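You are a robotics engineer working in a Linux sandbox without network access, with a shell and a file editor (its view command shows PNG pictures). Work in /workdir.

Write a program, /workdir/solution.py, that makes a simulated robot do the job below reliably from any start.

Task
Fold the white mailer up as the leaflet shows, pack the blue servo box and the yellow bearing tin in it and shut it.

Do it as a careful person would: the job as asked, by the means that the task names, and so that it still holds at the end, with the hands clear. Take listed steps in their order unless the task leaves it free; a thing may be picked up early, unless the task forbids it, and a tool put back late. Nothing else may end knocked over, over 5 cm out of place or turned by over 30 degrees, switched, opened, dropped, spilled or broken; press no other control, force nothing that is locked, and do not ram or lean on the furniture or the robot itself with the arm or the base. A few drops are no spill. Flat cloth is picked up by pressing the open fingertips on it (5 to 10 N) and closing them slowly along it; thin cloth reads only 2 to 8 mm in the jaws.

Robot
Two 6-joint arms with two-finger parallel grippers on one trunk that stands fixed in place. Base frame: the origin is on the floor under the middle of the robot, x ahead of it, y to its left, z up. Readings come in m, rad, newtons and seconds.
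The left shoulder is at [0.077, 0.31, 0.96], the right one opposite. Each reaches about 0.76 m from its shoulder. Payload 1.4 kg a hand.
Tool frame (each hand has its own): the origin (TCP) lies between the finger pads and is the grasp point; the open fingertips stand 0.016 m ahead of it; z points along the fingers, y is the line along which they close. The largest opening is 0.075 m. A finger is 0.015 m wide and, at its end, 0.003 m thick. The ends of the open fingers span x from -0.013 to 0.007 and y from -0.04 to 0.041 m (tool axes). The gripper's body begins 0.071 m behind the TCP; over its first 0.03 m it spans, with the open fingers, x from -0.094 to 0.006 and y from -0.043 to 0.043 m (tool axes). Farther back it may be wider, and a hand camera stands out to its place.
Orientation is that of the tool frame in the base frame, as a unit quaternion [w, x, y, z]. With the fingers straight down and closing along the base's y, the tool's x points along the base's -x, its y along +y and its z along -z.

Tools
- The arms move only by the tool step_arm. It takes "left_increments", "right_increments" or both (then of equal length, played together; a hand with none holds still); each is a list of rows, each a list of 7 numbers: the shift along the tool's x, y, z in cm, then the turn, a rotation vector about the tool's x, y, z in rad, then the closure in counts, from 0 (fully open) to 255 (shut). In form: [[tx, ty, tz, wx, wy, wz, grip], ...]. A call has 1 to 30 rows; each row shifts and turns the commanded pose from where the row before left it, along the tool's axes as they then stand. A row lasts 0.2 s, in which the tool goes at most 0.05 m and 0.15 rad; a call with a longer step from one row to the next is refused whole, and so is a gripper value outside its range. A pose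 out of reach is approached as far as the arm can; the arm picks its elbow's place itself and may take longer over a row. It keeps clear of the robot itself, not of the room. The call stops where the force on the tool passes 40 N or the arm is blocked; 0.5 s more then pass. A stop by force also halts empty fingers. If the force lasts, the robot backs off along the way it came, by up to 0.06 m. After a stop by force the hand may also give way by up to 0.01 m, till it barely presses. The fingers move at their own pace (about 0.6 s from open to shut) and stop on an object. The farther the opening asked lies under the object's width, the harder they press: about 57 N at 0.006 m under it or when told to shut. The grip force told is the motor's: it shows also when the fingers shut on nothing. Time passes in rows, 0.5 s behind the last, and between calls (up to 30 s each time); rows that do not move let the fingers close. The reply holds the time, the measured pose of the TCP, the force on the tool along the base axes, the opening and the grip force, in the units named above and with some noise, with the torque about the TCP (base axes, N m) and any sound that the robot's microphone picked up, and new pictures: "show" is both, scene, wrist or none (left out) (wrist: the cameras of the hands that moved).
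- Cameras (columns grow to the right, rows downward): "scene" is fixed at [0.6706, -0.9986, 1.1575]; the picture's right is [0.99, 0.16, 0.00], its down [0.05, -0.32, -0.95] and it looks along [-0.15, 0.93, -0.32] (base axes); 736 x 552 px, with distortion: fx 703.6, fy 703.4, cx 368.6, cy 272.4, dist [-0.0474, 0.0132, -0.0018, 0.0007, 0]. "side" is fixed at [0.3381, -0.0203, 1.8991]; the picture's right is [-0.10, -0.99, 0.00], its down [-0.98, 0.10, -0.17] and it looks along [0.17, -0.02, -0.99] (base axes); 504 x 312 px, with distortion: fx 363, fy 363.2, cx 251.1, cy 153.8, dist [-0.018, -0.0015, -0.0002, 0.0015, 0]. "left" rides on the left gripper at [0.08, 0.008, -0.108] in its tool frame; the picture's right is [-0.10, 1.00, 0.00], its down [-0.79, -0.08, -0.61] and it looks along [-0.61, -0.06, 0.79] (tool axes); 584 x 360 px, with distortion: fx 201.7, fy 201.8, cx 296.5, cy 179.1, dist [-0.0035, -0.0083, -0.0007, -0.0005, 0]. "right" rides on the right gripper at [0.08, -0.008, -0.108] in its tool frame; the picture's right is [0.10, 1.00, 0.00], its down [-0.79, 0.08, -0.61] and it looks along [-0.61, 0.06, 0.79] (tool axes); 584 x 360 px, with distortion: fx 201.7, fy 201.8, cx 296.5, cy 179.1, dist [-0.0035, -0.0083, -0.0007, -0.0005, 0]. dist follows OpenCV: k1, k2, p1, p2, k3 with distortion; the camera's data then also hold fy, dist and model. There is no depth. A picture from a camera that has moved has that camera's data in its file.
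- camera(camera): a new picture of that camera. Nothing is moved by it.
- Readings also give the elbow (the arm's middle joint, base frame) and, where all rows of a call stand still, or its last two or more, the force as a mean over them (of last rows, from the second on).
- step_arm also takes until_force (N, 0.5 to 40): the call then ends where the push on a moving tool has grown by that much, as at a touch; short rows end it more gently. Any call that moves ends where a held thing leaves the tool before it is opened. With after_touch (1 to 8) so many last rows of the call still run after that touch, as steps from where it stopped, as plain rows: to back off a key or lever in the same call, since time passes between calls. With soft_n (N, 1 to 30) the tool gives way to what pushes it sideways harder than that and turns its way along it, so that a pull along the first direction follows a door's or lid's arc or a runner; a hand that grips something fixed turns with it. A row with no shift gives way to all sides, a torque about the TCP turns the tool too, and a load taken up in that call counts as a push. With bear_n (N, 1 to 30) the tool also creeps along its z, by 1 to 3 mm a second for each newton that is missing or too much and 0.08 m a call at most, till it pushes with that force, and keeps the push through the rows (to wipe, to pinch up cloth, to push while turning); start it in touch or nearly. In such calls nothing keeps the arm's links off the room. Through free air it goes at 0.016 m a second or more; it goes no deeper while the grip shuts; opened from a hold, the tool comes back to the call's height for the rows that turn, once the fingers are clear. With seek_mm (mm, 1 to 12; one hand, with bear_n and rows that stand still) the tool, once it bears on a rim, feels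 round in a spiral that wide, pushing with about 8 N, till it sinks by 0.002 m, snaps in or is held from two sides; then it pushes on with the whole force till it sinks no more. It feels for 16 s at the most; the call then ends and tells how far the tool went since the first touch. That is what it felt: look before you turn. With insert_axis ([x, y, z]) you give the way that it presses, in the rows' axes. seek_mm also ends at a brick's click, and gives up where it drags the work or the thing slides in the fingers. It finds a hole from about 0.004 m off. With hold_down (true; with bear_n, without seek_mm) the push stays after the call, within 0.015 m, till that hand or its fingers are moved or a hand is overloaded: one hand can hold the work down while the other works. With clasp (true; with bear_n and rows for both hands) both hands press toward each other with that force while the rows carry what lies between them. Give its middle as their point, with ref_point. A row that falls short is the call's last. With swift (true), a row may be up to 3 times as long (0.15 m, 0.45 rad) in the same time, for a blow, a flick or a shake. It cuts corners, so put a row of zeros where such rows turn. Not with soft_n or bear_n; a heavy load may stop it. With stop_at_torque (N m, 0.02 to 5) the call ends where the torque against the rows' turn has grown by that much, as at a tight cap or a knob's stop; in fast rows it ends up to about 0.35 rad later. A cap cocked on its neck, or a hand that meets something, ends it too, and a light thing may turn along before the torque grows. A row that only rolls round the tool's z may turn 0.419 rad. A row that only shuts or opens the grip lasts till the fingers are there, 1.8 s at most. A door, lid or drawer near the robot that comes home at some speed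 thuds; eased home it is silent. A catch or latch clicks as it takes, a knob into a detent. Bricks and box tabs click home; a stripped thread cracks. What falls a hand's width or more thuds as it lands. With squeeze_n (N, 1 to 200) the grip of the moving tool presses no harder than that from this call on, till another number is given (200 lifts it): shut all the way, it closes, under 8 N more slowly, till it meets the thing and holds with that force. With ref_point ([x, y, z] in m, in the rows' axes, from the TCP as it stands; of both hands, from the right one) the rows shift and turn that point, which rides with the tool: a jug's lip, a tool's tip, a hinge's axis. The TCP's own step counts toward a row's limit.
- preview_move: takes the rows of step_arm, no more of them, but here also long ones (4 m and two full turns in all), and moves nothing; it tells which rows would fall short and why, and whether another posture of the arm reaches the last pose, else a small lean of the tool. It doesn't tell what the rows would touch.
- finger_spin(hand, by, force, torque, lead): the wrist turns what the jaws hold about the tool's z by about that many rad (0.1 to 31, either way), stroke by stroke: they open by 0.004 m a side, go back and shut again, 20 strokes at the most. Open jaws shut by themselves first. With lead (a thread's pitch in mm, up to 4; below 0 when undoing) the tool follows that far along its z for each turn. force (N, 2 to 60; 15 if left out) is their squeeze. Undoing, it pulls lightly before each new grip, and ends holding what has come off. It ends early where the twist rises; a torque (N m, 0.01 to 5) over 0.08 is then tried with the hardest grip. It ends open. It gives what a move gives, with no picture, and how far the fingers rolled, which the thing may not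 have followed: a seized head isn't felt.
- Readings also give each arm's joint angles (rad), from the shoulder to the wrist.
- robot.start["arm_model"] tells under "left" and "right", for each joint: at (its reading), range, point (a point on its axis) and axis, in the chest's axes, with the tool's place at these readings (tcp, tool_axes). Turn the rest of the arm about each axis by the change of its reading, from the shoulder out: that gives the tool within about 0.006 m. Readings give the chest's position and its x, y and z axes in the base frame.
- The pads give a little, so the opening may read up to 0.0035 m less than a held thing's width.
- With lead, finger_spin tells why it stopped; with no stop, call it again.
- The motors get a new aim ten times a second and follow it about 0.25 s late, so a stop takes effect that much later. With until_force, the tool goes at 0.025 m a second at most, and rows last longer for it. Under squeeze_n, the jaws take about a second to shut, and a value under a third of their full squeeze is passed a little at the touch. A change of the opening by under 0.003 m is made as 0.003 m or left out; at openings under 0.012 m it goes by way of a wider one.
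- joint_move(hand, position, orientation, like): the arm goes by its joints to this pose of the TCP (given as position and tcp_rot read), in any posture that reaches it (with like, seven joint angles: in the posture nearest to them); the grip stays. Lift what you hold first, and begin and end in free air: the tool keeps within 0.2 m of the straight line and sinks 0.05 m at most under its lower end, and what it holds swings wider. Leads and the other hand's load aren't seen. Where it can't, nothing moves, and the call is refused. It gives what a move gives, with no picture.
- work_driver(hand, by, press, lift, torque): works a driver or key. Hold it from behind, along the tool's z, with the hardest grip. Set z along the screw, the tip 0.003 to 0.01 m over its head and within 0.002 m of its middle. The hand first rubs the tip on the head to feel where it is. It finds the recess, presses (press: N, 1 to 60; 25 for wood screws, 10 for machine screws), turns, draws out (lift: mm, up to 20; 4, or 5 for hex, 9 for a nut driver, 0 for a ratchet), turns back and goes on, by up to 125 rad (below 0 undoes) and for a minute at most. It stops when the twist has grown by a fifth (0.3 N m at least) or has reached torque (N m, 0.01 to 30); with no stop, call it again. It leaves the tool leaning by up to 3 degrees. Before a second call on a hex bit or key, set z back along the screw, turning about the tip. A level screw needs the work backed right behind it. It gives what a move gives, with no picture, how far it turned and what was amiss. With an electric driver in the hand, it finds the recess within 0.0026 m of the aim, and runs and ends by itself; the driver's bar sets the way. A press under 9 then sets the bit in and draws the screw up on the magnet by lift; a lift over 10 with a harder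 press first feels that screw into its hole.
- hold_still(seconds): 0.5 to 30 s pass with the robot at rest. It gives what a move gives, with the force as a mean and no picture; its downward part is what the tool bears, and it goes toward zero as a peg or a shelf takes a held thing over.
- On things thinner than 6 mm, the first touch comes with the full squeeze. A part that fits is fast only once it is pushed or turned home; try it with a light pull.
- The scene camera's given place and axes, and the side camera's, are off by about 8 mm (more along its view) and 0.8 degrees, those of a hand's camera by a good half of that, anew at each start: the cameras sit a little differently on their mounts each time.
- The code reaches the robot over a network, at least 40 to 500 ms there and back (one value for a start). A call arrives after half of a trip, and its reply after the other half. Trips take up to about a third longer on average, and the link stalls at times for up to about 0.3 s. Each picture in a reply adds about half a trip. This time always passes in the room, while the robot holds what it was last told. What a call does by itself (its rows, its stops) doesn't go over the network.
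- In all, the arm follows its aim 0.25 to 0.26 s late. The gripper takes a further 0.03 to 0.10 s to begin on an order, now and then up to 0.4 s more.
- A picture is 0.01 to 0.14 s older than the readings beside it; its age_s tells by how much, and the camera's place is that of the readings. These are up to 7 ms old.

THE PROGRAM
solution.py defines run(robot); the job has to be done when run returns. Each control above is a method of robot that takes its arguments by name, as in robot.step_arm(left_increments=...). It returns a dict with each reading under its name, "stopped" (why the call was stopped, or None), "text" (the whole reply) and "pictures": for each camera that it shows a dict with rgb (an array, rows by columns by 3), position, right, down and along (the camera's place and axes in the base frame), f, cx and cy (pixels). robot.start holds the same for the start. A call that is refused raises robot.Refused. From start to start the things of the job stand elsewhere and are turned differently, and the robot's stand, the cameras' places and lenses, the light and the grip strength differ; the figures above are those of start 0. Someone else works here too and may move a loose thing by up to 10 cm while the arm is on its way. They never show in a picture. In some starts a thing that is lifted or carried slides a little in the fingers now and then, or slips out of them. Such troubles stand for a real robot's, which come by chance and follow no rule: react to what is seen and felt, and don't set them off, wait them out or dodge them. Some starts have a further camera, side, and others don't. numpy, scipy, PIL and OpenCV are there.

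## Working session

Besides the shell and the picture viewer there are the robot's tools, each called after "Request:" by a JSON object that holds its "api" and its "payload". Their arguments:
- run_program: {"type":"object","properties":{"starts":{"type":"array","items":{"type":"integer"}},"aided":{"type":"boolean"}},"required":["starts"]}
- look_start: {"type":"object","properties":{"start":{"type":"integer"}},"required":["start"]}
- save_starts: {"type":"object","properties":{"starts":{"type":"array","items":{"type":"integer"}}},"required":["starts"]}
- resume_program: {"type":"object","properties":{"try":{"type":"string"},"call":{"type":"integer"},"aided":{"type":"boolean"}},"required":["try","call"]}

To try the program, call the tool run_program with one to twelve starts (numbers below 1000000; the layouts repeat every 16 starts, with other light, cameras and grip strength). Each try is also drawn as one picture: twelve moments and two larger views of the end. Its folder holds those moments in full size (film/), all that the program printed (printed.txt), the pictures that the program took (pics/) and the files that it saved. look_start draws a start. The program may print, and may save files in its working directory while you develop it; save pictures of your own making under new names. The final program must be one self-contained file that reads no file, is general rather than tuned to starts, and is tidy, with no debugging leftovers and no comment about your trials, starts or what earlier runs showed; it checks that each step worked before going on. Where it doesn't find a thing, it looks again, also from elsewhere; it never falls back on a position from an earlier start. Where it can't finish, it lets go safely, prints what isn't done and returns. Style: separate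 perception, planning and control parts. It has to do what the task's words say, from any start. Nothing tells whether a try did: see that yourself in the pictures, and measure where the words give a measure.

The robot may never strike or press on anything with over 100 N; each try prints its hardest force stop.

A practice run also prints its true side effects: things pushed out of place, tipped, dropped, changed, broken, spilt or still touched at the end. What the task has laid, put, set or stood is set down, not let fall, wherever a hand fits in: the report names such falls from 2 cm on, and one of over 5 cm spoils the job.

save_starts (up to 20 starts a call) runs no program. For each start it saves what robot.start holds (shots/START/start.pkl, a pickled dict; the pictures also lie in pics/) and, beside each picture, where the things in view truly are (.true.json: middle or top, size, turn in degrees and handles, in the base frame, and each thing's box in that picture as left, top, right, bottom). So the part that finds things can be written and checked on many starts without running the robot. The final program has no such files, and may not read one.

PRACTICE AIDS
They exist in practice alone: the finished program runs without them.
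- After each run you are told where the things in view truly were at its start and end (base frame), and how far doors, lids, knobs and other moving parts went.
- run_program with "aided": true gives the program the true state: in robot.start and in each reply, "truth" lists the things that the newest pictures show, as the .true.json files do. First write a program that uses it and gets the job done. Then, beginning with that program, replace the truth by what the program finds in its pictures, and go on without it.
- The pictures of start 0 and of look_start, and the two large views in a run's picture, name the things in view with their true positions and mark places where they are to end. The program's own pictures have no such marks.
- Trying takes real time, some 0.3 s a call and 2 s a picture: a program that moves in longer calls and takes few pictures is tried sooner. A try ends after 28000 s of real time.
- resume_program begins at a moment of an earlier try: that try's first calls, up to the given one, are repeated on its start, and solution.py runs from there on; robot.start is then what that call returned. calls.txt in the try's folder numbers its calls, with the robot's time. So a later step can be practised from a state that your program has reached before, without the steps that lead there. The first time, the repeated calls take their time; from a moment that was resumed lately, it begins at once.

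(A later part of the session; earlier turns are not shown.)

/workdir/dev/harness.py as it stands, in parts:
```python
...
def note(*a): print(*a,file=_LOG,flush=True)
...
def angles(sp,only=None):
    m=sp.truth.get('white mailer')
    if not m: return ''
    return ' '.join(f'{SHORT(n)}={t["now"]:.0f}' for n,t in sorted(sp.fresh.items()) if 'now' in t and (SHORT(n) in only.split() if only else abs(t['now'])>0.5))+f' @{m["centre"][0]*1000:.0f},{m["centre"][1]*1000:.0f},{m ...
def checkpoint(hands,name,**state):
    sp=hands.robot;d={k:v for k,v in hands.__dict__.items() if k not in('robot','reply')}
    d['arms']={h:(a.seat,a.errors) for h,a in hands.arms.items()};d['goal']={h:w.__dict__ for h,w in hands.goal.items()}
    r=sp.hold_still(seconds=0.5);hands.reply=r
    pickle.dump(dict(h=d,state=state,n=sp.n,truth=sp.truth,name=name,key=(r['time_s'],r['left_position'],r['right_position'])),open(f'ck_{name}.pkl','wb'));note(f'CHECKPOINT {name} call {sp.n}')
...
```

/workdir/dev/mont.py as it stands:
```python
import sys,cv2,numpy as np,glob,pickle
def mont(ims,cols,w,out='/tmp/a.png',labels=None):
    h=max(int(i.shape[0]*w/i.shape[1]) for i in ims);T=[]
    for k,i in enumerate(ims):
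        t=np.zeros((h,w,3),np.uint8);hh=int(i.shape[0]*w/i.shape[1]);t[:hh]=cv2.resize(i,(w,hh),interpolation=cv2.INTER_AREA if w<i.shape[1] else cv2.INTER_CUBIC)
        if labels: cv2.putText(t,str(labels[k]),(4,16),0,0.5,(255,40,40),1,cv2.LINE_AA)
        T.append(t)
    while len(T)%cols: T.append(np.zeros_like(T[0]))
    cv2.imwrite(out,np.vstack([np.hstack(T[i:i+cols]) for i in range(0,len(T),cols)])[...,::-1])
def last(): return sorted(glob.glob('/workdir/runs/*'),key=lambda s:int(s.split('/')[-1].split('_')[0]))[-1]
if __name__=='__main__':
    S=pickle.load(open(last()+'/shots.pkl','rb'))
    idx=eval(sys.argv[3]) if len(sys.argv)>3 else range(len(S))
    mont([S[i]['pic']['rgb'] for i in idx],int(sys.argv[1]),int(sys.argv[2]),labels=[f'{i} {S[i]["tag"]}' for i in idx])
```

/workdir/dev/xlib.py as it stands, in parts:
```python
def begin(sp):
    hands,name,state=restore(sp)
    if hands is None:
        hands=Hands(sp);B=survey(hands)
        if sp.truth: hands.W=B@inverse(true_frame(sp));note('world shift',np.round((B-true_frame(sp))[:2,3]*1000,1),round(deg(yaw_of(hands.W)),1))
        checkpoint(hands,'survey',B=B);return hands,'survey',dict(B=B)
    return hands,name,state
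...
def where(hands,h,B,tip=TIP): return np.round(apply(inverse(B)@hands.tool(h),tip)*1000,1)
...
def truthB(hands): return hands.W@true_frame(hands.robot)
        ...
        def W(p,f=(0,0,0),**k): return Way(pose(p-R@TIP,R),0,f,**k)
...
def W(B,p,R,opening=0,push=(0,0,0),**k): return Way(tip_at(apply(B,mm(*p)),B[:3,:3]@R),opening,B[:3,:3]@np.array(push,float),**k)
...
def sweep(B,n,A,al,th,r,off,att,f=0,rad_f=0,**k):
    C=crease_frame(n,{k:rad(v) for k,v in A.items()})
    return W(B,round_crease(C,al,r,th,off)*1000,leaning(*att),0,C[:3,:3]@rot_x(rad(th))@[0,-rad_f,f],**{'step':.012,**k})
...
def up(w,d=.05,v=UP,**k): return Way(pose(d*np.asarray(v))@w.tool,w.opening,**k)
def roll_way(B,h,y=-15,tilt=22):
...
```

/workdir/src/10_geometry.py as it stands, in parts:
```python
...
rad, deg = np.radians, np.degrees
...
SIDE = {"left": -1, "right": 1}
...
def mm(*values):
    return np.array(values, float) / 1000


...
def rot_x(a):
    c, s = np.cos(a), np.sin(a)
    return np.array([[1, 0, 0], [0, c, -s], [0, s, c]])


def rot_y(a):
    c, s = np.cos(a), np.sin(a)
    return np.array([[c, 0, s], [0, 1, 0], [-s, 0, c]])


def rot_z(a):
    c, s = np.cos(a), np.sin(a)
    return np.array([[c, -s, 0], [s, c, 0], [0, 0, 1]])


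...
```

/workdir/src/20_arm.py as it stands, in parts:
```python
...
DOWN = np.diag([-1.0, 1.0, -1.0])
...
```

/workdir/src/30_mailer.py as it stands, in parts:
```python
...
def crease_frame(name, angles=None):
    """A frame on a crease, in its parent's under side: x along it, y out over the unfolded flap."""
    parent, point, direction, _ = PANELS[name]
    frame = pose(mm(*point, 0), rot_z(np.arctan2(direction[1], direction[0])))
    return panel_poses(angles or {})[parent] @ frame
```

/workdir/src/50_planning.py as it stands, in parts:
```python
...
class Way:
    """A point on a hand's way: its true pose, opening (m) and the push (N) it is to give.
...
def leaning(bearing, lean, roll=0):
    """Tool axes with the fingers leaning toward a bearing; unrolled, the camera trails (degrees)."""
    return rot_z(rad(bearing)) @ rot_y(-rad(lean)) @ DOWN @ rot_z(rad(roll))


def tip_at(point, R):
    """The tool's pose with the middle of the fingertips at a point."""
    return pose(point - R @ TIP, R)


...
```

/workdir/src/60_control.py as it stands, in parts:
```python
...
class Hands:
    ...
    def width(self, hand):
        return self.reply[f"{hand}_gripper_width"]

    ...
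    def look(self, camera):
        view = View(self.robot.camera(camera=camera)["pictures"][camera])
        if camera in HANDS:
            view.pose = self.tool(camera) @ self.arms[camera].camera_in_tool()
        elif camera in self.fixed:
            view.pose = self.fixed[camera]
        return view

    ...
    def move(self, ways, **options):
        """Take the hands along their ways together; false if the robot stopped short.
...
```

Request:
{"api": "resume_program", "payload": {"try": "036_start2", "call": 135, "aided": true}}

```text
start 2: the program ran to its end; ended at 346 s after 25 calls; force stops 0; side effects: parcel is still touched; parcel left inner is still touched; picture: runs/037_start2/film.png
truly, at the start (base frame, m): white mailer middle [0.41, 0.05, 0.741], turned -77.0 degrees; blue servo box middle [0.467, 0.336, 0.75], turned -33.0 degrees; white mailer inside top [0.414, 0.051, 0.743], turned -77.0 degrees; yellow bearing tin middle [0.488, -0.346, 0.748], turned 44.0 degrees; white mailer right front ear middle [0.354, -0.086, 0.741], turned to -0.0 degrees (shut 90.0, open 0.0); white mailer right outer wall middle [0.438, -0.075, 0.741], turned to -0.0 degrees (shut 90.0, open 0.0); white mailer right wall top middle [0.445, -0.107, 0.741], turned to 0.0 degrees (shut 90.0, open 0.0); white mailer right inner wall middle [0.453, -0.138, 0.741], turned to 0.0 degrees (shut 90.0, open 0.0); white mailer front wall middle [0.326, 0.031, 0.741], turned to 0.0 degrees (shut 90.0, open 0.0); white mailer right back ear middle [0.519, -0.048, 0.741], turned to 0.0 degrees (shut 90.0, open 0.0); white mailer back wall middle [0.494, 0.069, 0.741], turned to -0.0 degrees (shut 90.0, open 0.0); white mailer left front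 ear middle [0.301, 0.148, 0.741], turned to -0.0 degrees (shut 90.0, open 0.0); white mailer left outer wall middle [0.381, 0.175, 0.741], turned to -0.0 degrees (shut 90.0, open 0.0); white mailer right lid wing middle [0.601, -0.018, 0.741], turned to 0.0 degrees (shut 90.0, open 0.0); white mailer left inner wall middle [0.367, 0.238, 0.741], turned to 0.0 degrees (shut 90.0, open 0.0); white mailer left wall top middle [0.374, 0.207, 0.741], turned to 0.0 degrees (shut 90.0, open 0.0)
truly, at the end (base frame, m): white mailer middle [0.398, 0.005, 0.741], turned -87.0 degrees; blue servo box middle [0.467, 0.336, 0.75], turned -33.0 degrees; white mailer inside top [0.402, 0.005, 0.743], turned -87.0 degrees; yellow bearing tin middle [0.488, -0.346, 0.748], turned 44.0 degrees; white mailer left inner wall middle [0.392, 0.096, 0.815], turned to 75.7 degrees (shut 90.0, open 0.0); white mailer left wall top middle [0.391, 0.123, 0.801], turned to 11.0 degrees (shut 90.0, open 0.0); white mailer left front ear middle [0.349, 0.1, 0.777], turned to 82.0 degrees (shut 90.0, open 0.0); white mailer back wall middle [0.464, 0.008, 0.77], turned to 70.9 degrees (shut 90.0, open 0.0); white mailer left outer wall middle [0.391, 0.112, 0.77], turned to 70.8 degrees (shut 90.0, open 0.0); white mailer right outer wall middle [0.405, -0.123, 0.742], turned to 0.5 degrees (shut 90.0, open 0.0); white mailer left back ear middle [0.434, 0.105, 0.776], turned to 81.8 degrees (shut 90.0, open 0.0); white mailer front wall middle [0.331, 0.001, 0.769], turned to 69.3 degrees (shut 90.0, open 0.0); white mailer right back ear middle [0.471, -0.111, 0.768], turned to -0.8 degrees (shut 90.0, open 0.0); white mailer left lid wing middle [0.476, 0.116, 0.853], turned to 26.2 degrees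 (shut 90.0, open 0.0); white mailer right front ear middle [0.338, -0.119, 0.768], turned to -0.2 degrees (shut 90.0, open 0.0); white mailer right wall top middle [0.407, -0.156, 0.742], turned to 0.5 degrees (shut 90.0, open 0.0)
truly, parts that move: white mailer right front ear turns from 90 (shut) to 0 (open) degrees: -0 at the start, -0.2 to 0.8 on the way, -0.2 at the end; white mailer right outer wall turns from 90 (shut) to 0 (open) degrees: -0 at the start, -0.1 to 0.5 on the way, 0.5 at the end; white mailer right wall top turns from 90 (shut) to 0 (open) degrees: 0 at the start, 0 to 0.6 on the way, 0.5 at the end; white mailer right inner wall turns from 90 (shut) to 0 (open) degrees: 0 at the start, 0 to 21.2 on the way, 21.2 at the end; white mailer front wall turns from 90 (shut) to 0 (open) degrees: 0 at the start, 0 to 134.3 on the way, 69.3 at the end; white mailer right back ear turns from 90 (shut) to 0 (open) degrees: 0 at the start, -0.9 to 0 on the way, -0.8 at the end; white mailer back wall turns from 90 (shut) to 0 (open) degrees: -0 at the start, -0 to 84.3 on the way, 70.9 at the end; white mailer left front ear turns from 90 (shut) to 0 (open) degrees: -0 at the start, -0.2 to 142.3 on the way, 82 at the end
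```

```bash
cd /workdir; dev/lg 170; python3 dev/mont.py 3 584 "[1,3,5,6,7,4]"
```

```text
resumed /workdir/runs/036_start2/ck_lears.pkl 0.0006
[np.float64(3.7), np.float64(3.7), np.float64(3.7), np.float64(3.8), np.float64(3.3), np.float64(2.9), np.float64(2.5), np.float64(2.2), np.float64(2.1), np.float64(2.1),
enter [-16.9 139.3 8.7] 0 0.0 BW=70 FW=68 LIW=20 LOW=0 LWT=-0 @397,4,-87
rise [-15.9 106. 10.4] 0 0.2 BW=70 FW=68 LBE=77 LFE=82 LIW=24 LOW=0 LWT=2 @397,4,-87
rise [-13.6 98.5 38.4] 0 0.1 BW=70 FW=68 LBE=77 LFE=82 LIW=28 LOW=10 LWT=5 @397,4,-87
rise [-14. 80.9 69.7] 0 0.0 BW=70 FW=68 LBE=77 LFE=82 LIW=33 LOW=25 LWT=7 @397,4,-87
rise [-14.5 59.1 84.7] 20 0.1 BW=70 FW=68 LBE=77 LFE=82 LIW=36 LOW=44 LWT=8 @397,4,-87
rise [-15.5 30.7 88. ] 45 0.1 BW=70 FW=68 LBE=78 LFE=82 LIW=36 LOW=64 LWT=8 @397,4,-87
rise [-15.4 3.6 84. ] 60 0.5 BW=70 FW=68 LBE=84 LFE=84 LIW=39 LOW=78 LWT=10 @397,4,-87
CHECKPOINT risen call 143
over [-15. -10.5 75.6] 64 0.7 BW=70 FW=68 LBE=88 LFE=87 LIW=42 LOW=85 LWT=11 @397,4,-87
over [-14.3 -19.4 65.2] 61 0.8 BW=70 FW=68 LBE=96 LFE=96 LIW=50 LOW=92 LWT=13 @397,4,-87
over [-13.9 -19.7 53.9] 56 0.5 BW=70 FW=68 LBE=105 LFE=104 LIW=75 LOW=95 LWT=14 @397,4,-87
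over [-13.2 -20.9 42.8] 46 0.1 BW=70 FW=68 LBE=96 LFE=95 LIW=106 LOW=92 LWT=11 @397,4,-87
over [-13.3 -16.6 41.8] 35 7.0 BW=70 FW=68 LBE=92 LFE=92 LIW=114 LOW=91 LWT=15 @397,4,-87
over [-13.5 -14.3 40.5] 32 53.5 BW=70 FW=69 LBE=90 LFE=89 LIW=113 LOW=90 LWT=21 @397,4,-87
home [-13.5 -14.6 40.9] 32 22.3 BW=70 FW=69 LBE=90 LFE=89 LIW=111 LOW=90 LWT=23 @397,4,-87
 #158 stopped in row 8 (left hand): the held thing left the tool
off [-12.7 -3.2 86.2] 28 0.0 BW=71 FW=69 LBE=82 LFE=82 LIW=76 LOW=71 LWT=11 @398,5,-87
CHECKPOINT lside call 160
calls 160 real 62
```

View /tmp/a.png

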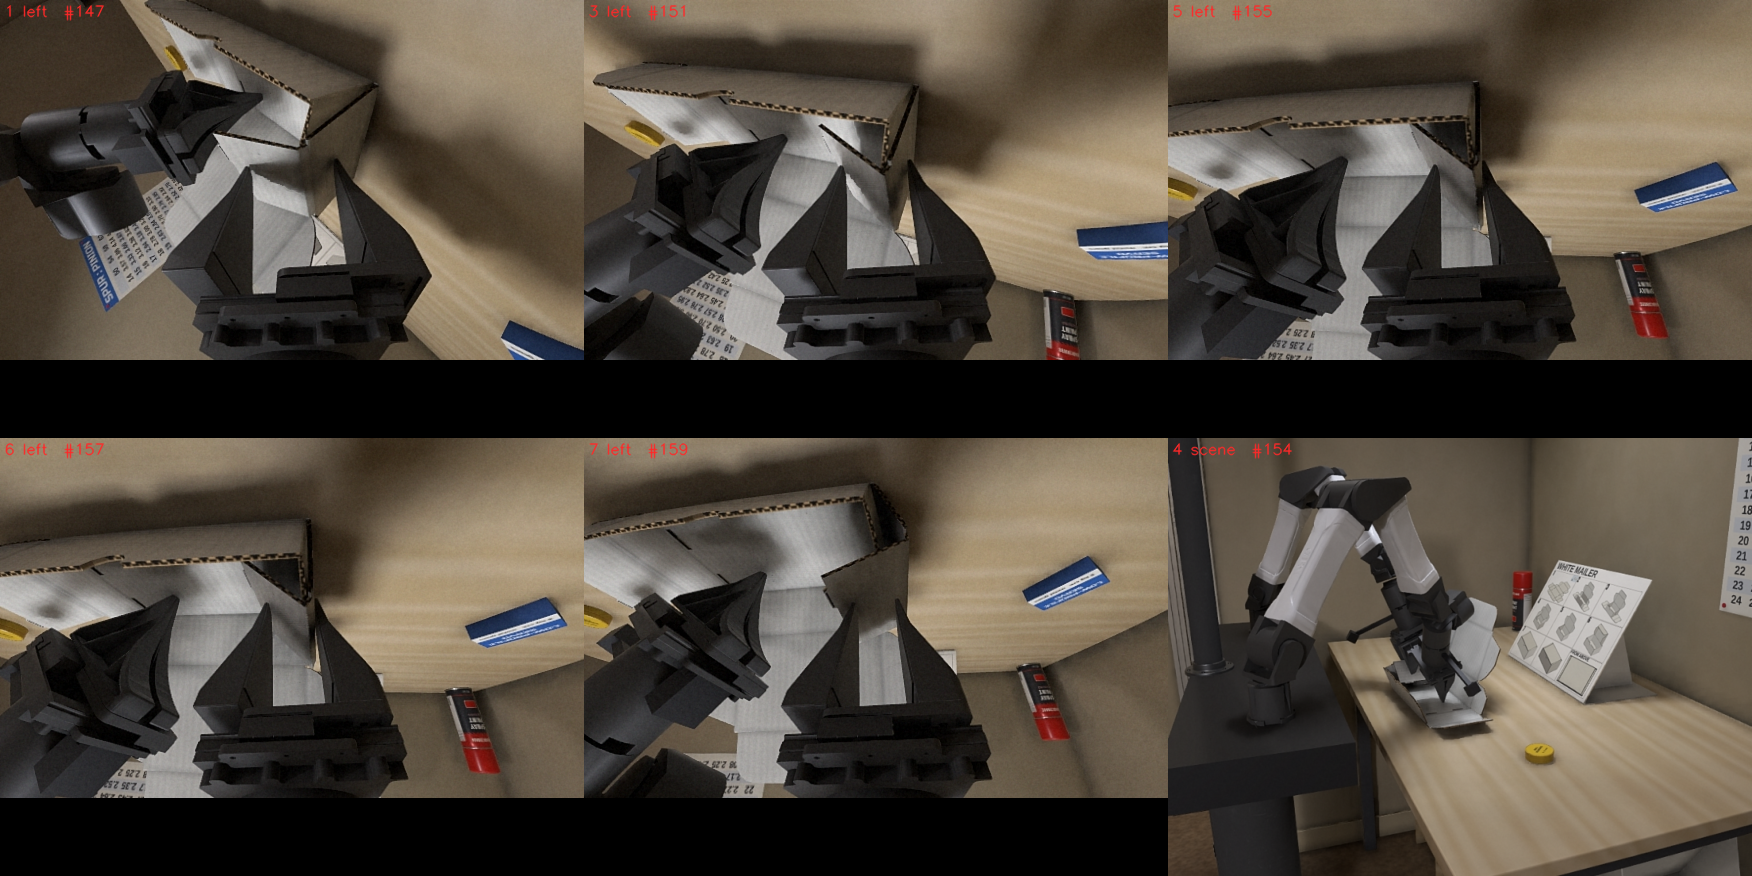

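```bash
cd /workdir; cat > dev/x.py <<'E'
def main(sp):
    hands,name,S=begin(sp);B=truthB(hands);L='left';C=B@crease_frame('left outer wall');A={}
    def st(t): note(t,where(hands,L,C),round(hands.width(L)*1000),hands.reply['left_gripper_force'],angles(sp,'LOW LWT LIW FW BW LFE LBE'))
    at=(28,42,20);p=[sweep(B,'front wall',A,60,th,50,7,at,f) for th,f in((55,0),(80,.6),(97,1))]
    hands.move({L:[W(B,(-130,-100,110),leaning(*at)),up(p[0],.05),*p]});st('fw');sp.hold_still(seconds=3)
    hands.move({L:[p[1],p[0],up(p[0],.05),W(B,(-190,-20,120),leaning(10,50,-50))]});st('')
    p=[sweep(B,'back wall',A,-65,th,124,8,(0,60,-85),f,step=.02) for th,f in((58,0),(80,.3),(97,.5))]
    hands.move({L:[W(B,(-190,120,110),leaning(0,55,-85)),*p]});st('bw');sp.hold_still(seconds=3)
    hands.move({L:[p[1],p[0],W(B,(-190,120,110),leaning(0,55,-85),step=.025)]});st('')
    enter,rise,over,home,off=roll_way(B,L)
    hands.move({L:enter+rise},squeeze_n=12);st('risen')
    checkpoint(hands,'risen',B=B)
    for k,w in enumerate(over):
        hands.move({L:w});st('over')
    hands.look('left')
    hands.move({L:home},squeeze_n=25);st('home');hands.look('left')
    hands.move({L:off});st('off');hands.look('left')
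    checkpoint(hands,'lside',B=B)
E
dev/mk dev/x.py
```

```text
(no output)
```

Request:
{"api": "resume_program", "payload": {"try": "036_start2", "call": 135, "aided": true}}

```text
start 2: the program ran to its end; ended at 364 s after 20 calls; force stops 0; side effects: parcel is still touched; parcel left inner is still touched; picture: runs/038_start2/film.png
truly, at the start (base frame, m): white mailer middle [0.41, 0.05, 0.741], turned -77.0 degrees; blue servo box middle [0.467, 0.336, 0.75], turned -33.0 degrees; white mailer inside top [0.414, 0.051, 0.743], turned -77.0 degrees; yellow bearing tin middle [0.488, -0.346, 0.748], turned 44.0 degrees; white mailer right front ear middle [0.354, -0.086, 0.741], turned to -0.0 degrees (shut 90.0, open 0.0); white mailer right outer wall middle [0.438, -0.075, 0.741], turned to -0.0 degrees (shut 90.0, open 0.0); white mailer right wall top middle [0.445, -0.107, 0.741], turned to 0.0 degrees (shut 90.0, open 0.0); white mailer right inner wall middle [0.453, -0.138, 0.741], turned to 0.0 degrees (shut 90.0, open 0.0); white mailer front wall middle [0.326, 0.031, 0.741], turned to 0.0 degrees (shut 90.0, open 0.0); white mailer right back ear middle [0.519, -0.048, 0.741], turned to 0.0 degrees (shut 90.0, open 0.0); white mailer back wall middle [0.494, 0.069, 0.741], turned to -0.0 degrees (shut 90.0, open 0.0); white mailer left front ear middle [0.301, 0.148, 0.741], turned to -0.0 degrees (shut 90.0, open 0.0); white mailer left outer wall middle [0.381, 0.175, 0.741], turned to -0.0 degrees (shut 90.0, open 0.0); white mailer right lid wing middle [0.601, -0.018, 0.741], turned to 0.0 degrees (shut 90.0, open 0.0); white mailer left inner wall middle [0.367, 0.238, 0.741], turned to 0.0 degrees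 (shut 90.0, open 0.0); white mailer left wall top middle [0.374, 0.207, 0.741], turned to 0.0 degrees (shut 90.0, open 0.0)
truly, at the end (base frame, m): white mailer middle [0.394, 0.003, 0.741], turned -85.0 degrees; blue servo box middle [0.467, 0.336, 0.75], turned -33.0 degrees; white mailer inside top [0.398, 0.004, 0.743], turned -85.0 degrees; yellow bearing tin middle [0.488, -0.346, 0.748], turned 44.0 degrees; white mailer left inner wall middle [0.386, 0.102, 0.812], turned to 80.6 degrees (shut 90.0, open 0.0); white mailer left wall top middle [0.383, 0.128, 0.798], turned to 12.8 degrees (shut 90.0, open 0.0); white mailer left front ear middle [0.348, 0.098, 0.774], turned to 82.0 degrees (shut 90.0, open 0.0); white mailer back wall middle [0.457, 0.009, 0.771], turned to 78.0 degrees (shut 90.0, open 0.0); white mailer left outer wall middle [0.385, 0.114, 0.768], turned to 64.1 degrees (shut 90.0, open 0.0); white mailer left back ear middle [0.424, 0.105, 0.774], turned to 82.0 degrees (shut 90.0, open 0.0); white mailer right outer wall middle [0.406, -0.124, 0.742], turned to 0.1 degrees (shut 90.0, open 0.0); white mailer right back ear middle [0.467, -0.11, 0.769], turned to -0.8 degrees (shut 90.0, open 0.0); white mailer front wall middle [0.332, -0.002, 0.77], turned to 78.1 degrees (shut 90.0, open 0.0); white mailer left lid wing middle [0.457, 0.116, 0.856], turned to 26.3 degrees (shut 90.0, open 0.0); white mailer right front ear middle [0.343, -0.122, 0.769], turned to -0.2 degrees (shut 90.0, open 0.0); white mailer right wall top middle [0.409, -0.157, 0.742], turned to 0.6 degrees (shut 90.0, open 0.0)
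truly, parts that move: white mailer right front ear turns from 90 (shut) to 0 (open) degrees: -0 at the start, -0.2 to -0 on the way, -0.2 at the end; white mailer right outer wall turns from 90 (shut) to 0 (open) degrees: -0 at the start, -0 to 0.1 on the way, 0.1 at the end; white mailer right wall top turns from 90 (shut) to 0 (open) degrees: 0 at the start, 0 to 0.6 on the way, 0.6 at the end; white mailer right inner wall turns from 90 (shut) to 0 (open) degrees: 0 at the start, 0 to 21.2 on the way, 21.2 at the end; white mailer front wall turns from 90 (shut) to 0 (open) degrees: 0 at the start, 0 to 92.3 on the way, 78.1 at the end; white mailer right back ear turns from 90 (shut) to 0 (open) degrees: 0 at the start, -0.9 to 0 on the way, -0.8 at the end; white mailer back wall turns from 90 (shut) to 0 (open) degrees: -0 at the start, -0 to 88.4 on the way, 78 at the end; white mailer left front ear turns from 90 (shut) to 0 (open) degrees: -0 at the start, -0 to 92.4 on the way, 82 at the end
```

```bash
cd /workdir; dev/lg 170; python3 dev/mont.py 3 584
```

```text
resumed /workdir/runs/036_start2/ck_lears.pkl 0.0006
fw [-56.9 -37.9 52.9] 0 0.0 BW=70 FW=92 LBE=77 LFE=82 LOW=0 LWT=-0 @397,4,-87
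 [-19.2 92.2 119.9] 0 0.0 BW=70 FW=78 LFE=82 LIW=20 LWT=-0 @397,4,-87
 #139 the right forearm leant on something, up to 4 N
bw [70. -29.8 125.9] 0 0.0 BW=88 FW=78 LBE=77 @395,3,-85
 [120.7 93.8 112. ] 0 0.1 BW=81 FW=78 LBE=77 LFE=82 @394,3,-85
risen [-15.6 5.6 84.4] 60 0.5 BW=77 FW=77 LBE=86 LFE=86 LIW=36 LOW=78 LWT=8 @394,3,-85
CHECKPOINT risen call 143
over [-15. -12.4 76. ] 64 1.5 BW=77 FW=77 LBE=88 LFE=88 LIW=41 LOW=86 LWT=11 @394,3,-85
over [-13.6 -19.2 64.9] 61 1.7 BW=77 FW=77 LBE=91 LFE=91 LIW=53 LOW=91 LWT=13 @394,3,-85
over [-13.6 -18.8 52.7] 56 0.1 BW=77 FW=77 LBE=92 LFE=92 LIW=82 LOW=91 LWT=14 @394,3,-85
over [-13.5 -20.7 43.4] 47 0.8 BW=77 FW=77 LBE=90 LFE=90 LIW=107 LOW=90 LWT=11 @394,3,-85
over [-13.4 -16.3 35.1] 33 3.7 BW=77 FW=77 LBE=90 LFE=90 LIW=128 LOW=90 LWT=11 @394,3,-85
over [-13.5 -14. 33.2] 29 12.7 BW=77 FW=77 LBE=90 LFE=90 LIW=126 LOW=90 LWT=20 @394,3,-85
home [-12.8 -10.5 32.8] 23 22.4 BW=78 FW=78 LBE=90 LFE=90 LIW=124 LOW=90 LWT=30 @394,3,-85
off [-14.2 -0.8 85.4] 30 0.1 BW=78 FW=78 LBE=82 LFE=82 LIW=81 LOW=64 LWT=13 @394,3,-85
CHECKPOINT lside call 155
calls 155 real 69
```

```bash
cd /workdir; cat >> dev/xlib.py <<'E'
def jaws(B,h,mid,lean,gap,f=(0,0),y=-15,t=22,**k):
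    s=SIDE[h];C=B@crease_frame(h+' outer wall');R=rot_x(rad(-lean))@rot_y(rad(t*s))@rot_z(np.pi*(s>0))@DOWN
    return Way(C@tip_at(mm(-s*y,*mid),R),gap/1000,C[:3,:3]@np.r_[0,f],**{'step':.008,**k})
E
cat > dev/x.py <<'E'
def main(sp):
    hands,name,S=begin(sp);B=truthB(hands);L='left';C=B@crease_frame('left outer wall');A={}
    def st(t): note(t,where(hands,L,C)[1:],round(hands.width(L)*1000),hands.reply['left_gripper_force'],angles(sp,'LOW LWT LIW FW BW').split('@')[0])
    enter,rise,over,home,off=roll_way(B,L)
    hands.move({L:over[:5]},squeeze_n=12);st('over')
    for cyc in range(3):
        hands.move({L:jaws(B,L,(-9,25),0,0,(0,-3),rest=3)},squeeze_n=12);st('sq12')
        hands.move({L:jaws(B,L,(-7,25),-15,0,(0,-8),rest=2)});st('turn')
        hands.move({L:jaws(B,L,(-5,25),-15,0,(0,-8),rest=4)},squeeze_n=30);st('sq30')
        if hands.width(L)<.012: break
        hands.move({L:jaws(B,L,(-17,30),5,40,(0,0),rest=3)});st('relax')
    hands.look('left')
    hands.move({L:off});st('off');hands.look('left')
    checkpoint(hands,'lside',B=B)
E
dev/mk dev/x.py
```

```text
(no output)
```

Request:
{"api": "resume_program", "payload": {"try": "038_start2", "call": 143, "aided": true}}

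```text
start 2: the program ran to its end; ended at 385 s after 17 calls; force stops 0; side effects: parcel is still touched; picture: runs/039_start2/film.png
truly, at the start (base frame, m): white mailer middle [0.41, 0.05, 0.741], turned -77.0 degrees; blue servo box middle [0.467, 0.336, 0.75], turned -33.0 degrees; white mailer inside top [0.414, 0.051, 0.743], turned -77.0 degrees; yellow bearing tin middle [0.488, -0.346, 0.748], turned 44.0 degrees; white mailer right front ear middle [0.354, -0.086, 0.741], turned to -0.0 degrees (shut 90.0, open 0.0); white mailer right outer wall middle [0.438, -0.075, 0.741], turned to -0.0 degrees (shut 90.0, open 0.0); white mailer right wall top middle [0.445, -0.107, 0.741], turned to 0.0 degrees (shut 90.0, open 0.0); white mailer right inner wall middle [0.453, -0.138, 0.741], turned to 0.0 degrees (shut 90.0, open 0.0); white mailer front wall middle [0.326, 0.031, 0.741], turned to 0.0 degrees (shut 90.0, open 0.0); white mailer right back ear middle [0.519, -0.048, 0.741], turned to 0.0 degrees (shut 90.0, open 0.0); white mailer back wall middle [0.494, 0.069, 0.741], turned to -0.0 degrees (shut 90.0, open 0.0); white mailer left front ear middle [0.301, 0.148, 0.741], turned to -0.0 degrees (shut 90.0, open 0.0); white mailer left outer wall middle [0.381, 0.175, 0.741], turned to -0.0 degrees (shut 90.0, open 0.0); white mailer right lid wing middle [0.601, -0.018, 0.741], turned to 0.0 degrees (shut 90.0, open 0.0); white mailer left inner wall middle [0.367, 0.238, 0.741], turned to 0.0 degrees (shut 90.0, open 0.0); white mailer left wall top middle [0.374, 0.207, 0.741], turned to 0.0 degrees (shut 90.0, open 0.0)
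truly, at the end (base frame, m): white mailer middle [0.395, 0.003, 0.741], turned -85.0 degrees; blue servo box middle [0.467, 0.336, 0.75], turned -33.0 degrees; white mailer inside top [0.398, 0.004, 0.743], turned -85.0 degrees; yellow bearing tin middle [0.488, -0.346, 0.748], turned 44.0 degrees; white mailer left inner wall middle [0.385, 0.113, 0.807], turned to 72.7 degrees (shut 90.0, open 0.0); white mailer left front ear middle [0.348, 0.098, 0.774], turned to 82.0 degrees (shut 90.0, open 0.0); white mailer left wall top middle [0.383, 0.138, 0.791], turned to 30.4 degrees (shut 90.0, open 0.0); white mailer back wall middle [0.456, 0.009, 0.771], turned to 80.6 degrees (shut 90.0, open 0.0); white mailer left outer wall middle [0.384, 0.12, 0.765], turned to 51.4 degrees (shut 90.0, open 0.0); white mailer right outer wall middle [0.406, -0.124, 0.742], turned to 0.1 degrees (shut 90.0, open 0.0); white mailer right back ear middle [0.466, -0.111, 0.769], turned to -0.8 degrees (shut 90.0, open 0.0); white mailer front wall middle [0.332, -0.002, 0.77], turned to 78.5 degrees (shut 90.0, open 0.0); white mailer left back ear middle [0.423, 0.106, 0.773], turned to 79.3 degrees (shut 90.0, open 0.0); white mailer left lid wing middle [0.452, 0.115, 0.856], turned to 26.3 degrees (shut 90.0, open 0.0); white mailer right front ear middle [0.343, -0.122, 0.769], turned to -0.2 degrees (shut 90.0, open 0.0); white mailer right wall top middle [0.409, -0.157, 0.742], turned to 0.6 degrees (shut 90.0, open 0.0)
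truly, parts that move: white mailer right front ear turns from 90 (shut) to 0 (open) degrees: -0 at the start, -0.2 to -0 on the way, -0.2 at the end; white mailer right outer wall turns from 90 (shut) to 0 (open) degrees: -0 at the start, -0 to 0.1 on the way, 0.1 at the end; white mailer right wall top turns from 90 (shut) to 0 (open) degrees: 0 at the start, 0 to 0.6 on the way, 0.6 at the end; white mailer right inner wall turns from 90 (shut) to 0 (open) degrees: 0 at the start, 0 to 21.2 on the way, 21.2 at the end; white mailer front wall turns from 90 (shut) to 0 (open) degrees: 0 at the start, 0 to 92.3 on the way, 78.5 at the end; white mailer right back ear turns from 90 (shut) to 0 (open) degrees: 0 at the start, -0.9 to 0 on the way, -0.8 at the end; white mailer back wall turns from 90 (shut) to 0 (open) degrees: -0 at the start, -0 to 88.4 on the way, 80.6 at the end; white mailer left front ear turns from 90 (shut) to 0 (open) degrees: -0 at the start, -0 to 90.2 on the way, 82 at the end
```

```bash
cd /workdir; dev/lg 170; python3 dev/mont.py 2 700
```

```text
resumed /workdir/runs/038_start2/ck_risen.pkl 0.001
over [-15.9 34.6] 35 0.7 BW=77 FW=77 LIW=127 LOW=90 LWT=11 
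sq12 [-13.8 32.9] 30 9.3 BW=77 FW=77 LIW=125 LOW=90 LWT=21 
turn [-9.3 31.1] 31 14.1 BW=78 FW=78 LIW=122 LOW=90 LWT=34 
sq30 [-6.7 31.4] 25 28.4 BW=79 FW=79 LIW=124 LOW=90 LWT=40 
relax [-16.2 30.2] 40 0.5 BW=79 FW=79 LIW=116 LOW=88 LWT=24 
sq12 [-10.4 25.2] 25 7.1 BW=79 FW=79 LIW=125 LOW=90 LWT=33 
turn [-3.3 23.7] 23 12.6 BW=80 FW=80 LIW=123 LOW=90 LWT=49 
sq30 [-0.6 24.2] 17 25.3 BW=80 FW=80 LIW=123 LOW=90 LWT=56 
relax [-16. 29.4] 40 0.4 BW=81 FW=80 LIW=106 LOW=88 LWT=34 
sq12 [-7.1 22.7] 16 6.1 BW=81 FW=80 LIW=124 LOW=90 LWT=46 
turn [-0.3 22.3] 17 14.8 BW=81 FW=81 LIW=121 LOW=90 LWT=58 
sq30 [-0.6 22.1] 17 29.5 BW=81 FW=81 LIW=122 LOW=90 LWT=58 
relax [-15.8 29.1] 40 0.7 BW=81 FW=81 LIW=103 LOW=87 LWT=38 
off [-2.3 84.4] 30 0.0 BW=81 FW=78 LIW=73 LOW=52 LWT=30 
CHECKPOINT lside call 160
calls 160 real 93
```

```bash
cd /workdir; ls; ls src dev; wc -l src/* dev/*.py; cat dev/xlib.py
```

```text
__pycache__
dev
pics
runs
shots
solution.py
src
start0
dev:
__pycache__
bot.py
cam.py
core.py
d1.py
d2.py
d3.py
d4.py
d5.py
design.py
flat.py
geo.py
guard.pkl
harness.py
k0.py
kin.py
leaf.py
lg
mk
mont.py
summ.py
t1.py
t2.py
t3.py
t4.py
t5.py
t6.py
t7.py
t8.py
x.py
xlib.py

src:
10_geometry.py
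20_arm.py
30_mailer.py
40_perception.py
50_planning.py
60_control.py
70_survey.py
  104 src/10_geometry.py
  125 src/20_arm.py
   97 src/30_mailer.py
  198 src/40_perception.py
  156 src/50_planning.py
  127 src/60_control.py
   60 src/70_survey.py
   61 dev/bot.py
   20 dev/cam.py
    3 dev/core.py
   18 dev/d1.py
   10 dev/d2.py
   12 dev/d3.py
   20 dev/d4.py
   13 dev/d5.py
   72 dev/design.py
   39 dev/flat.py
   13 dev/geo.py
   56 dev/harness.py
   17 dev/k0.py
   53 dev/kin.py
    8 dev/leaf.py
   14 dev/mont.py
   18 dev/summ.py
   12 dev/t1.py
   42 dev/t2.py
   32 dev/t3.py
   12 dev/t4.py
   15 dev/t5.py
   30 dev/t6.py
   23 dev/t7.py
   13 dev/t8.py
   14 dev/x.py
   75 dev/xlib.py
 1582 total
def begin(sp):
    hands,name,state=restore(sp)
    if hands is None:
        hands=Hands(sp);B=survey(hands)
        if sp.truth: hands.W=B@inverse(true_frame(sp));note('world shift',np.round((B-true_frame(sp))[:2,3]*1000,1),round(deg(yaw_of(hands.W)),1))
        checkpoint(hands,'survey',B=B);return hands,'survey',dict(B=B)
    return hands,name,state
def at(B,p,R,tip=TIP): return B@pose(mm(*p)-R@tip,R)
def where(hands,h,B,tip=TIP): return np.round(apply(inverse(B)@hands.tool(h),tip)*1000,1)
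def att(toward,t,roll=0): return rot_z(rad(toward))@rot_y(-rad(t))@DOWN@rot_z(rad(roll))
def tilted(toward,t): return att(toward,t)[:,2]
def truthB(hands): return hands.W@true_frame(hands.robot)
def now(sp,n): return sp.truth['white mailer '+n]['now']
def status(hands,B,tag,*hs):
    note(tag,*[f"{h[0]}{where(hands,h,B)} w{hands.width(h)*1000:.0f}/{hands.reply[h+'_gripper_force']:.0f} F{np.round(B[:3,:3].T@hands.reply[h+'_contact_force']).astype(int)}" for h in hs],angles(hands.robot))
def lowest(R,w=0):
    "how far the fingertips' lowest corner lies under their middle (mm)"
    return 6.3*abs(R[2,0])+(4+w*500)*abs(R[2,1])

def cage(hands,A,C,nooks,press=2.0,mu=0.8,step=0.012,squeeze=1.0):
    T=np.linspace(0,1,7);P={h:np.array([apply(blend(A,C,t),mm(*nooks[h],0)) for t in T]) for h in HANDS};ways={}
    for h in HANDS:
        s=SIDE[h];R=attitude([0,0,-1],[-.5,-s,0]);I=P[OTHER[h]]-P[h];I/=np.linalg.norm(I,axis=1)[:,None]
        D=np.gradient(P[h],axis=0);D/=np.linalg.norm(D,axis=1)[:,None];dn=np.array([0,0,-press])
        out=A[:3,:3]@np.r_[np.sign(nooks[h]),0]*.009
        def W(p,f=(0,0,0),**k): return Way(pose(p-R@TIP,R),0,f,**k)
        ways[h]=[[W(P[h][0]+out+[0,0,.06]),W(P[h][0]+out+[0,0,.025]),W(P[h][0]+out,dn,step=.008,rest=1)],
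                 [W(P[h][0],dn+I[0]*(squeeze+mu*press),step=.006,rest=1)],
                 [W(P[h][k],dn+I[k]*squeeze+D[k]*mu*press,step=step) for k in range(7)]+[W(P[h][6],dn+I[6]*squeeze,rest=1)],
                 [W(P[h][6]-.006*I[6]+[0,0,.002],step=.004),W(P[h][6]-.01*I[6]+[0,0,.05],step=.02)]]
    for k in range(4):
        hands.move({h:ways[h][k] for h in HANDS})
        if k<3: status(hands,(A,A,C)[k],'cage',*HANDS)
    note('wanted',np.round((inverse(hands.W)@C)[:2,3]*1000),round(deg(yaw_of(inverse(hands.W)@C))),'got',angles(hands.robot))
def W(B,p,R,opening=0,push=(0,0,0),**k): return Way(tip_at(apply(B,mm(*p)),B[:3,:3]@R),opening,B[:3,:3]@np.array(push,float),**k)
def polar(name,along,r,th,off,ang={}): return round_crease(crease_frame(name,{k:rad(v) for k,v in ang.items()}),along,r,th,off)*1000
def flat(x): return [x] if isinstance(x,Way) else [w for y in x for w in flat(y)]
def lift(hands,h,n,al,wd,wait=4,**k):
    sp=hands.robot;only=' '.join(SHORT(k) for k in CREASES if k.startswith(n) or 'top' in n and k==h+' inner wall')
    for attempt in range(4):
        C=truthB(hands)@crease_frame(n)
        for t,flip in((t,f) for t in sorted(range(-45,46,5),key=abs) for f in((0,1) if h=='left' else (1,0))):
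            on,bite,off=w=pinch_way(C,al,wd,t,flip,**k)
            if ease(hands.arms[h],flat(w))>=1: break
        ok=hands.move({h:on}) and hands.move({h:bite},squeeze_n=9)
        held=ok and hands.width(h)>wd-.014 and hands.reply[h+'_gripper_force']>3
        note(n,t,flip,held,where(hands,h,C),round(hands.width(h)*1000,1),hands.reply[h+'_gripper_force'],angles(sp,only))
        if held: sp.hold_still(seconds=wait)
        hands.move({h:off if ok else on[0]});note('  ',angles(sp,only))
        if held: break
def ang(sp): return {k:sp.truth['white mailer '+k]['now'] for k in CREASES if 'white mailer '+k in sp.truth}
def sweep(B,n,A,al,th,r,off,att,f=0,rad_f=0,**k):
    C=crease_frame(n,{k:rad(v) for k,v in A.items()})
    return W(B,round_crease(C,al,r,th,off)*1000,leaning(*att),0,C[:3,:3]@rot_x(rad(th))@[0,-rad_f,f],**{'step':.012,**k})
def seen(hands,h,B,n,A,tag,only):
    p=where(hands,h,B@crease_frame(n,{k:rad(v) for k,v in A.items()}));note(tag,'al%.0f r%.0f th%.0f'%(p[0],np.hypot(p[1],p[2]-1.5),deg(np.arctan2(p[2]-1.5,p[1]))%360),angles(hands.robot,only))
def up(w,d=.05,v=UP,**k): return Way(pose(d*np.asarray(v))@w.tool,w.opening,**k)
def roll_way(B,h,y=-15,tilt=22):
    s=SIDE[h];C=B@crease_frame(h+' outer wall');out=[]
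    def at(I,lean,gap,f=(0,0),t=tilt,**k):
        R=rot_x(rad(-lean))@rot_y(rad(t*s))@rot_z(np.pi*(s>0))@DOWN
        mid=mm(-s*y,*I)+rot_x(rad(-lean))@mm(0,gap/2,0)
        return Way(C@tip_at(mid,R),gap/1000,C[:3,:3]@np.r_[0,f],**{'step':.012,**k})
    def P(r,a): return np.array([r*np.cos(rad(a)),r*np.sin(rad(a))])
    enter=[at((145,70),50,0,t=0,step=.03),at((142,28),50,0,t=0,step=.03),at((138,9),50,0,t=0,step=.008)]
    rise=[at((105,9),50,0,(-.5,0),t=0,step=.008)]+[at(P(103,a)+[0,1.5],55,g,P(.8,a+90),t=t,step=.015) for a,g,t in((20,0,5),(40,0,10),(60,20,15),(80,45,20),(97,60,22))]
    over=[]
    for psi,oz in((130,38),(155,36),(180,35),(205,32),(230,27),(250,23)):
        I=np.array([-3.5,61])+P(41,psi)+P(3,psi-90);d=np.array([2.5,oz])-I
        over.append(at(I,min(55,deg(np.arctan2(-d[1],d[0]))),np.hypot(*d),P(1.2,psi+90)*[0,1] if psi>150 else P(1,psi+90),step=.008))
    home=at((-3.5,22),0,0,(0,-1),rest=5)
    return enter,rise,over,home,[at((-3.5-15,22),0,30,rest=3),at((-3.5-15,85),0,30,step=.02)]
def jaws(B,h,mid,lean,gap,f=(0,0),y=-15,t=22,**k):
    s=SIDE[h];C=B@crease_frame(h+' outer wall');R=rot_x(rad(-lean))@rot_y(rad(t*s))@rot_z(np.pi*(s>0))@DOWN
    return Way(C@tip_at(mm(-s*y,*mid),R),gap/1000,C[:3,:3]@np.r_[0,f],**{'step':.008,**k})
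```

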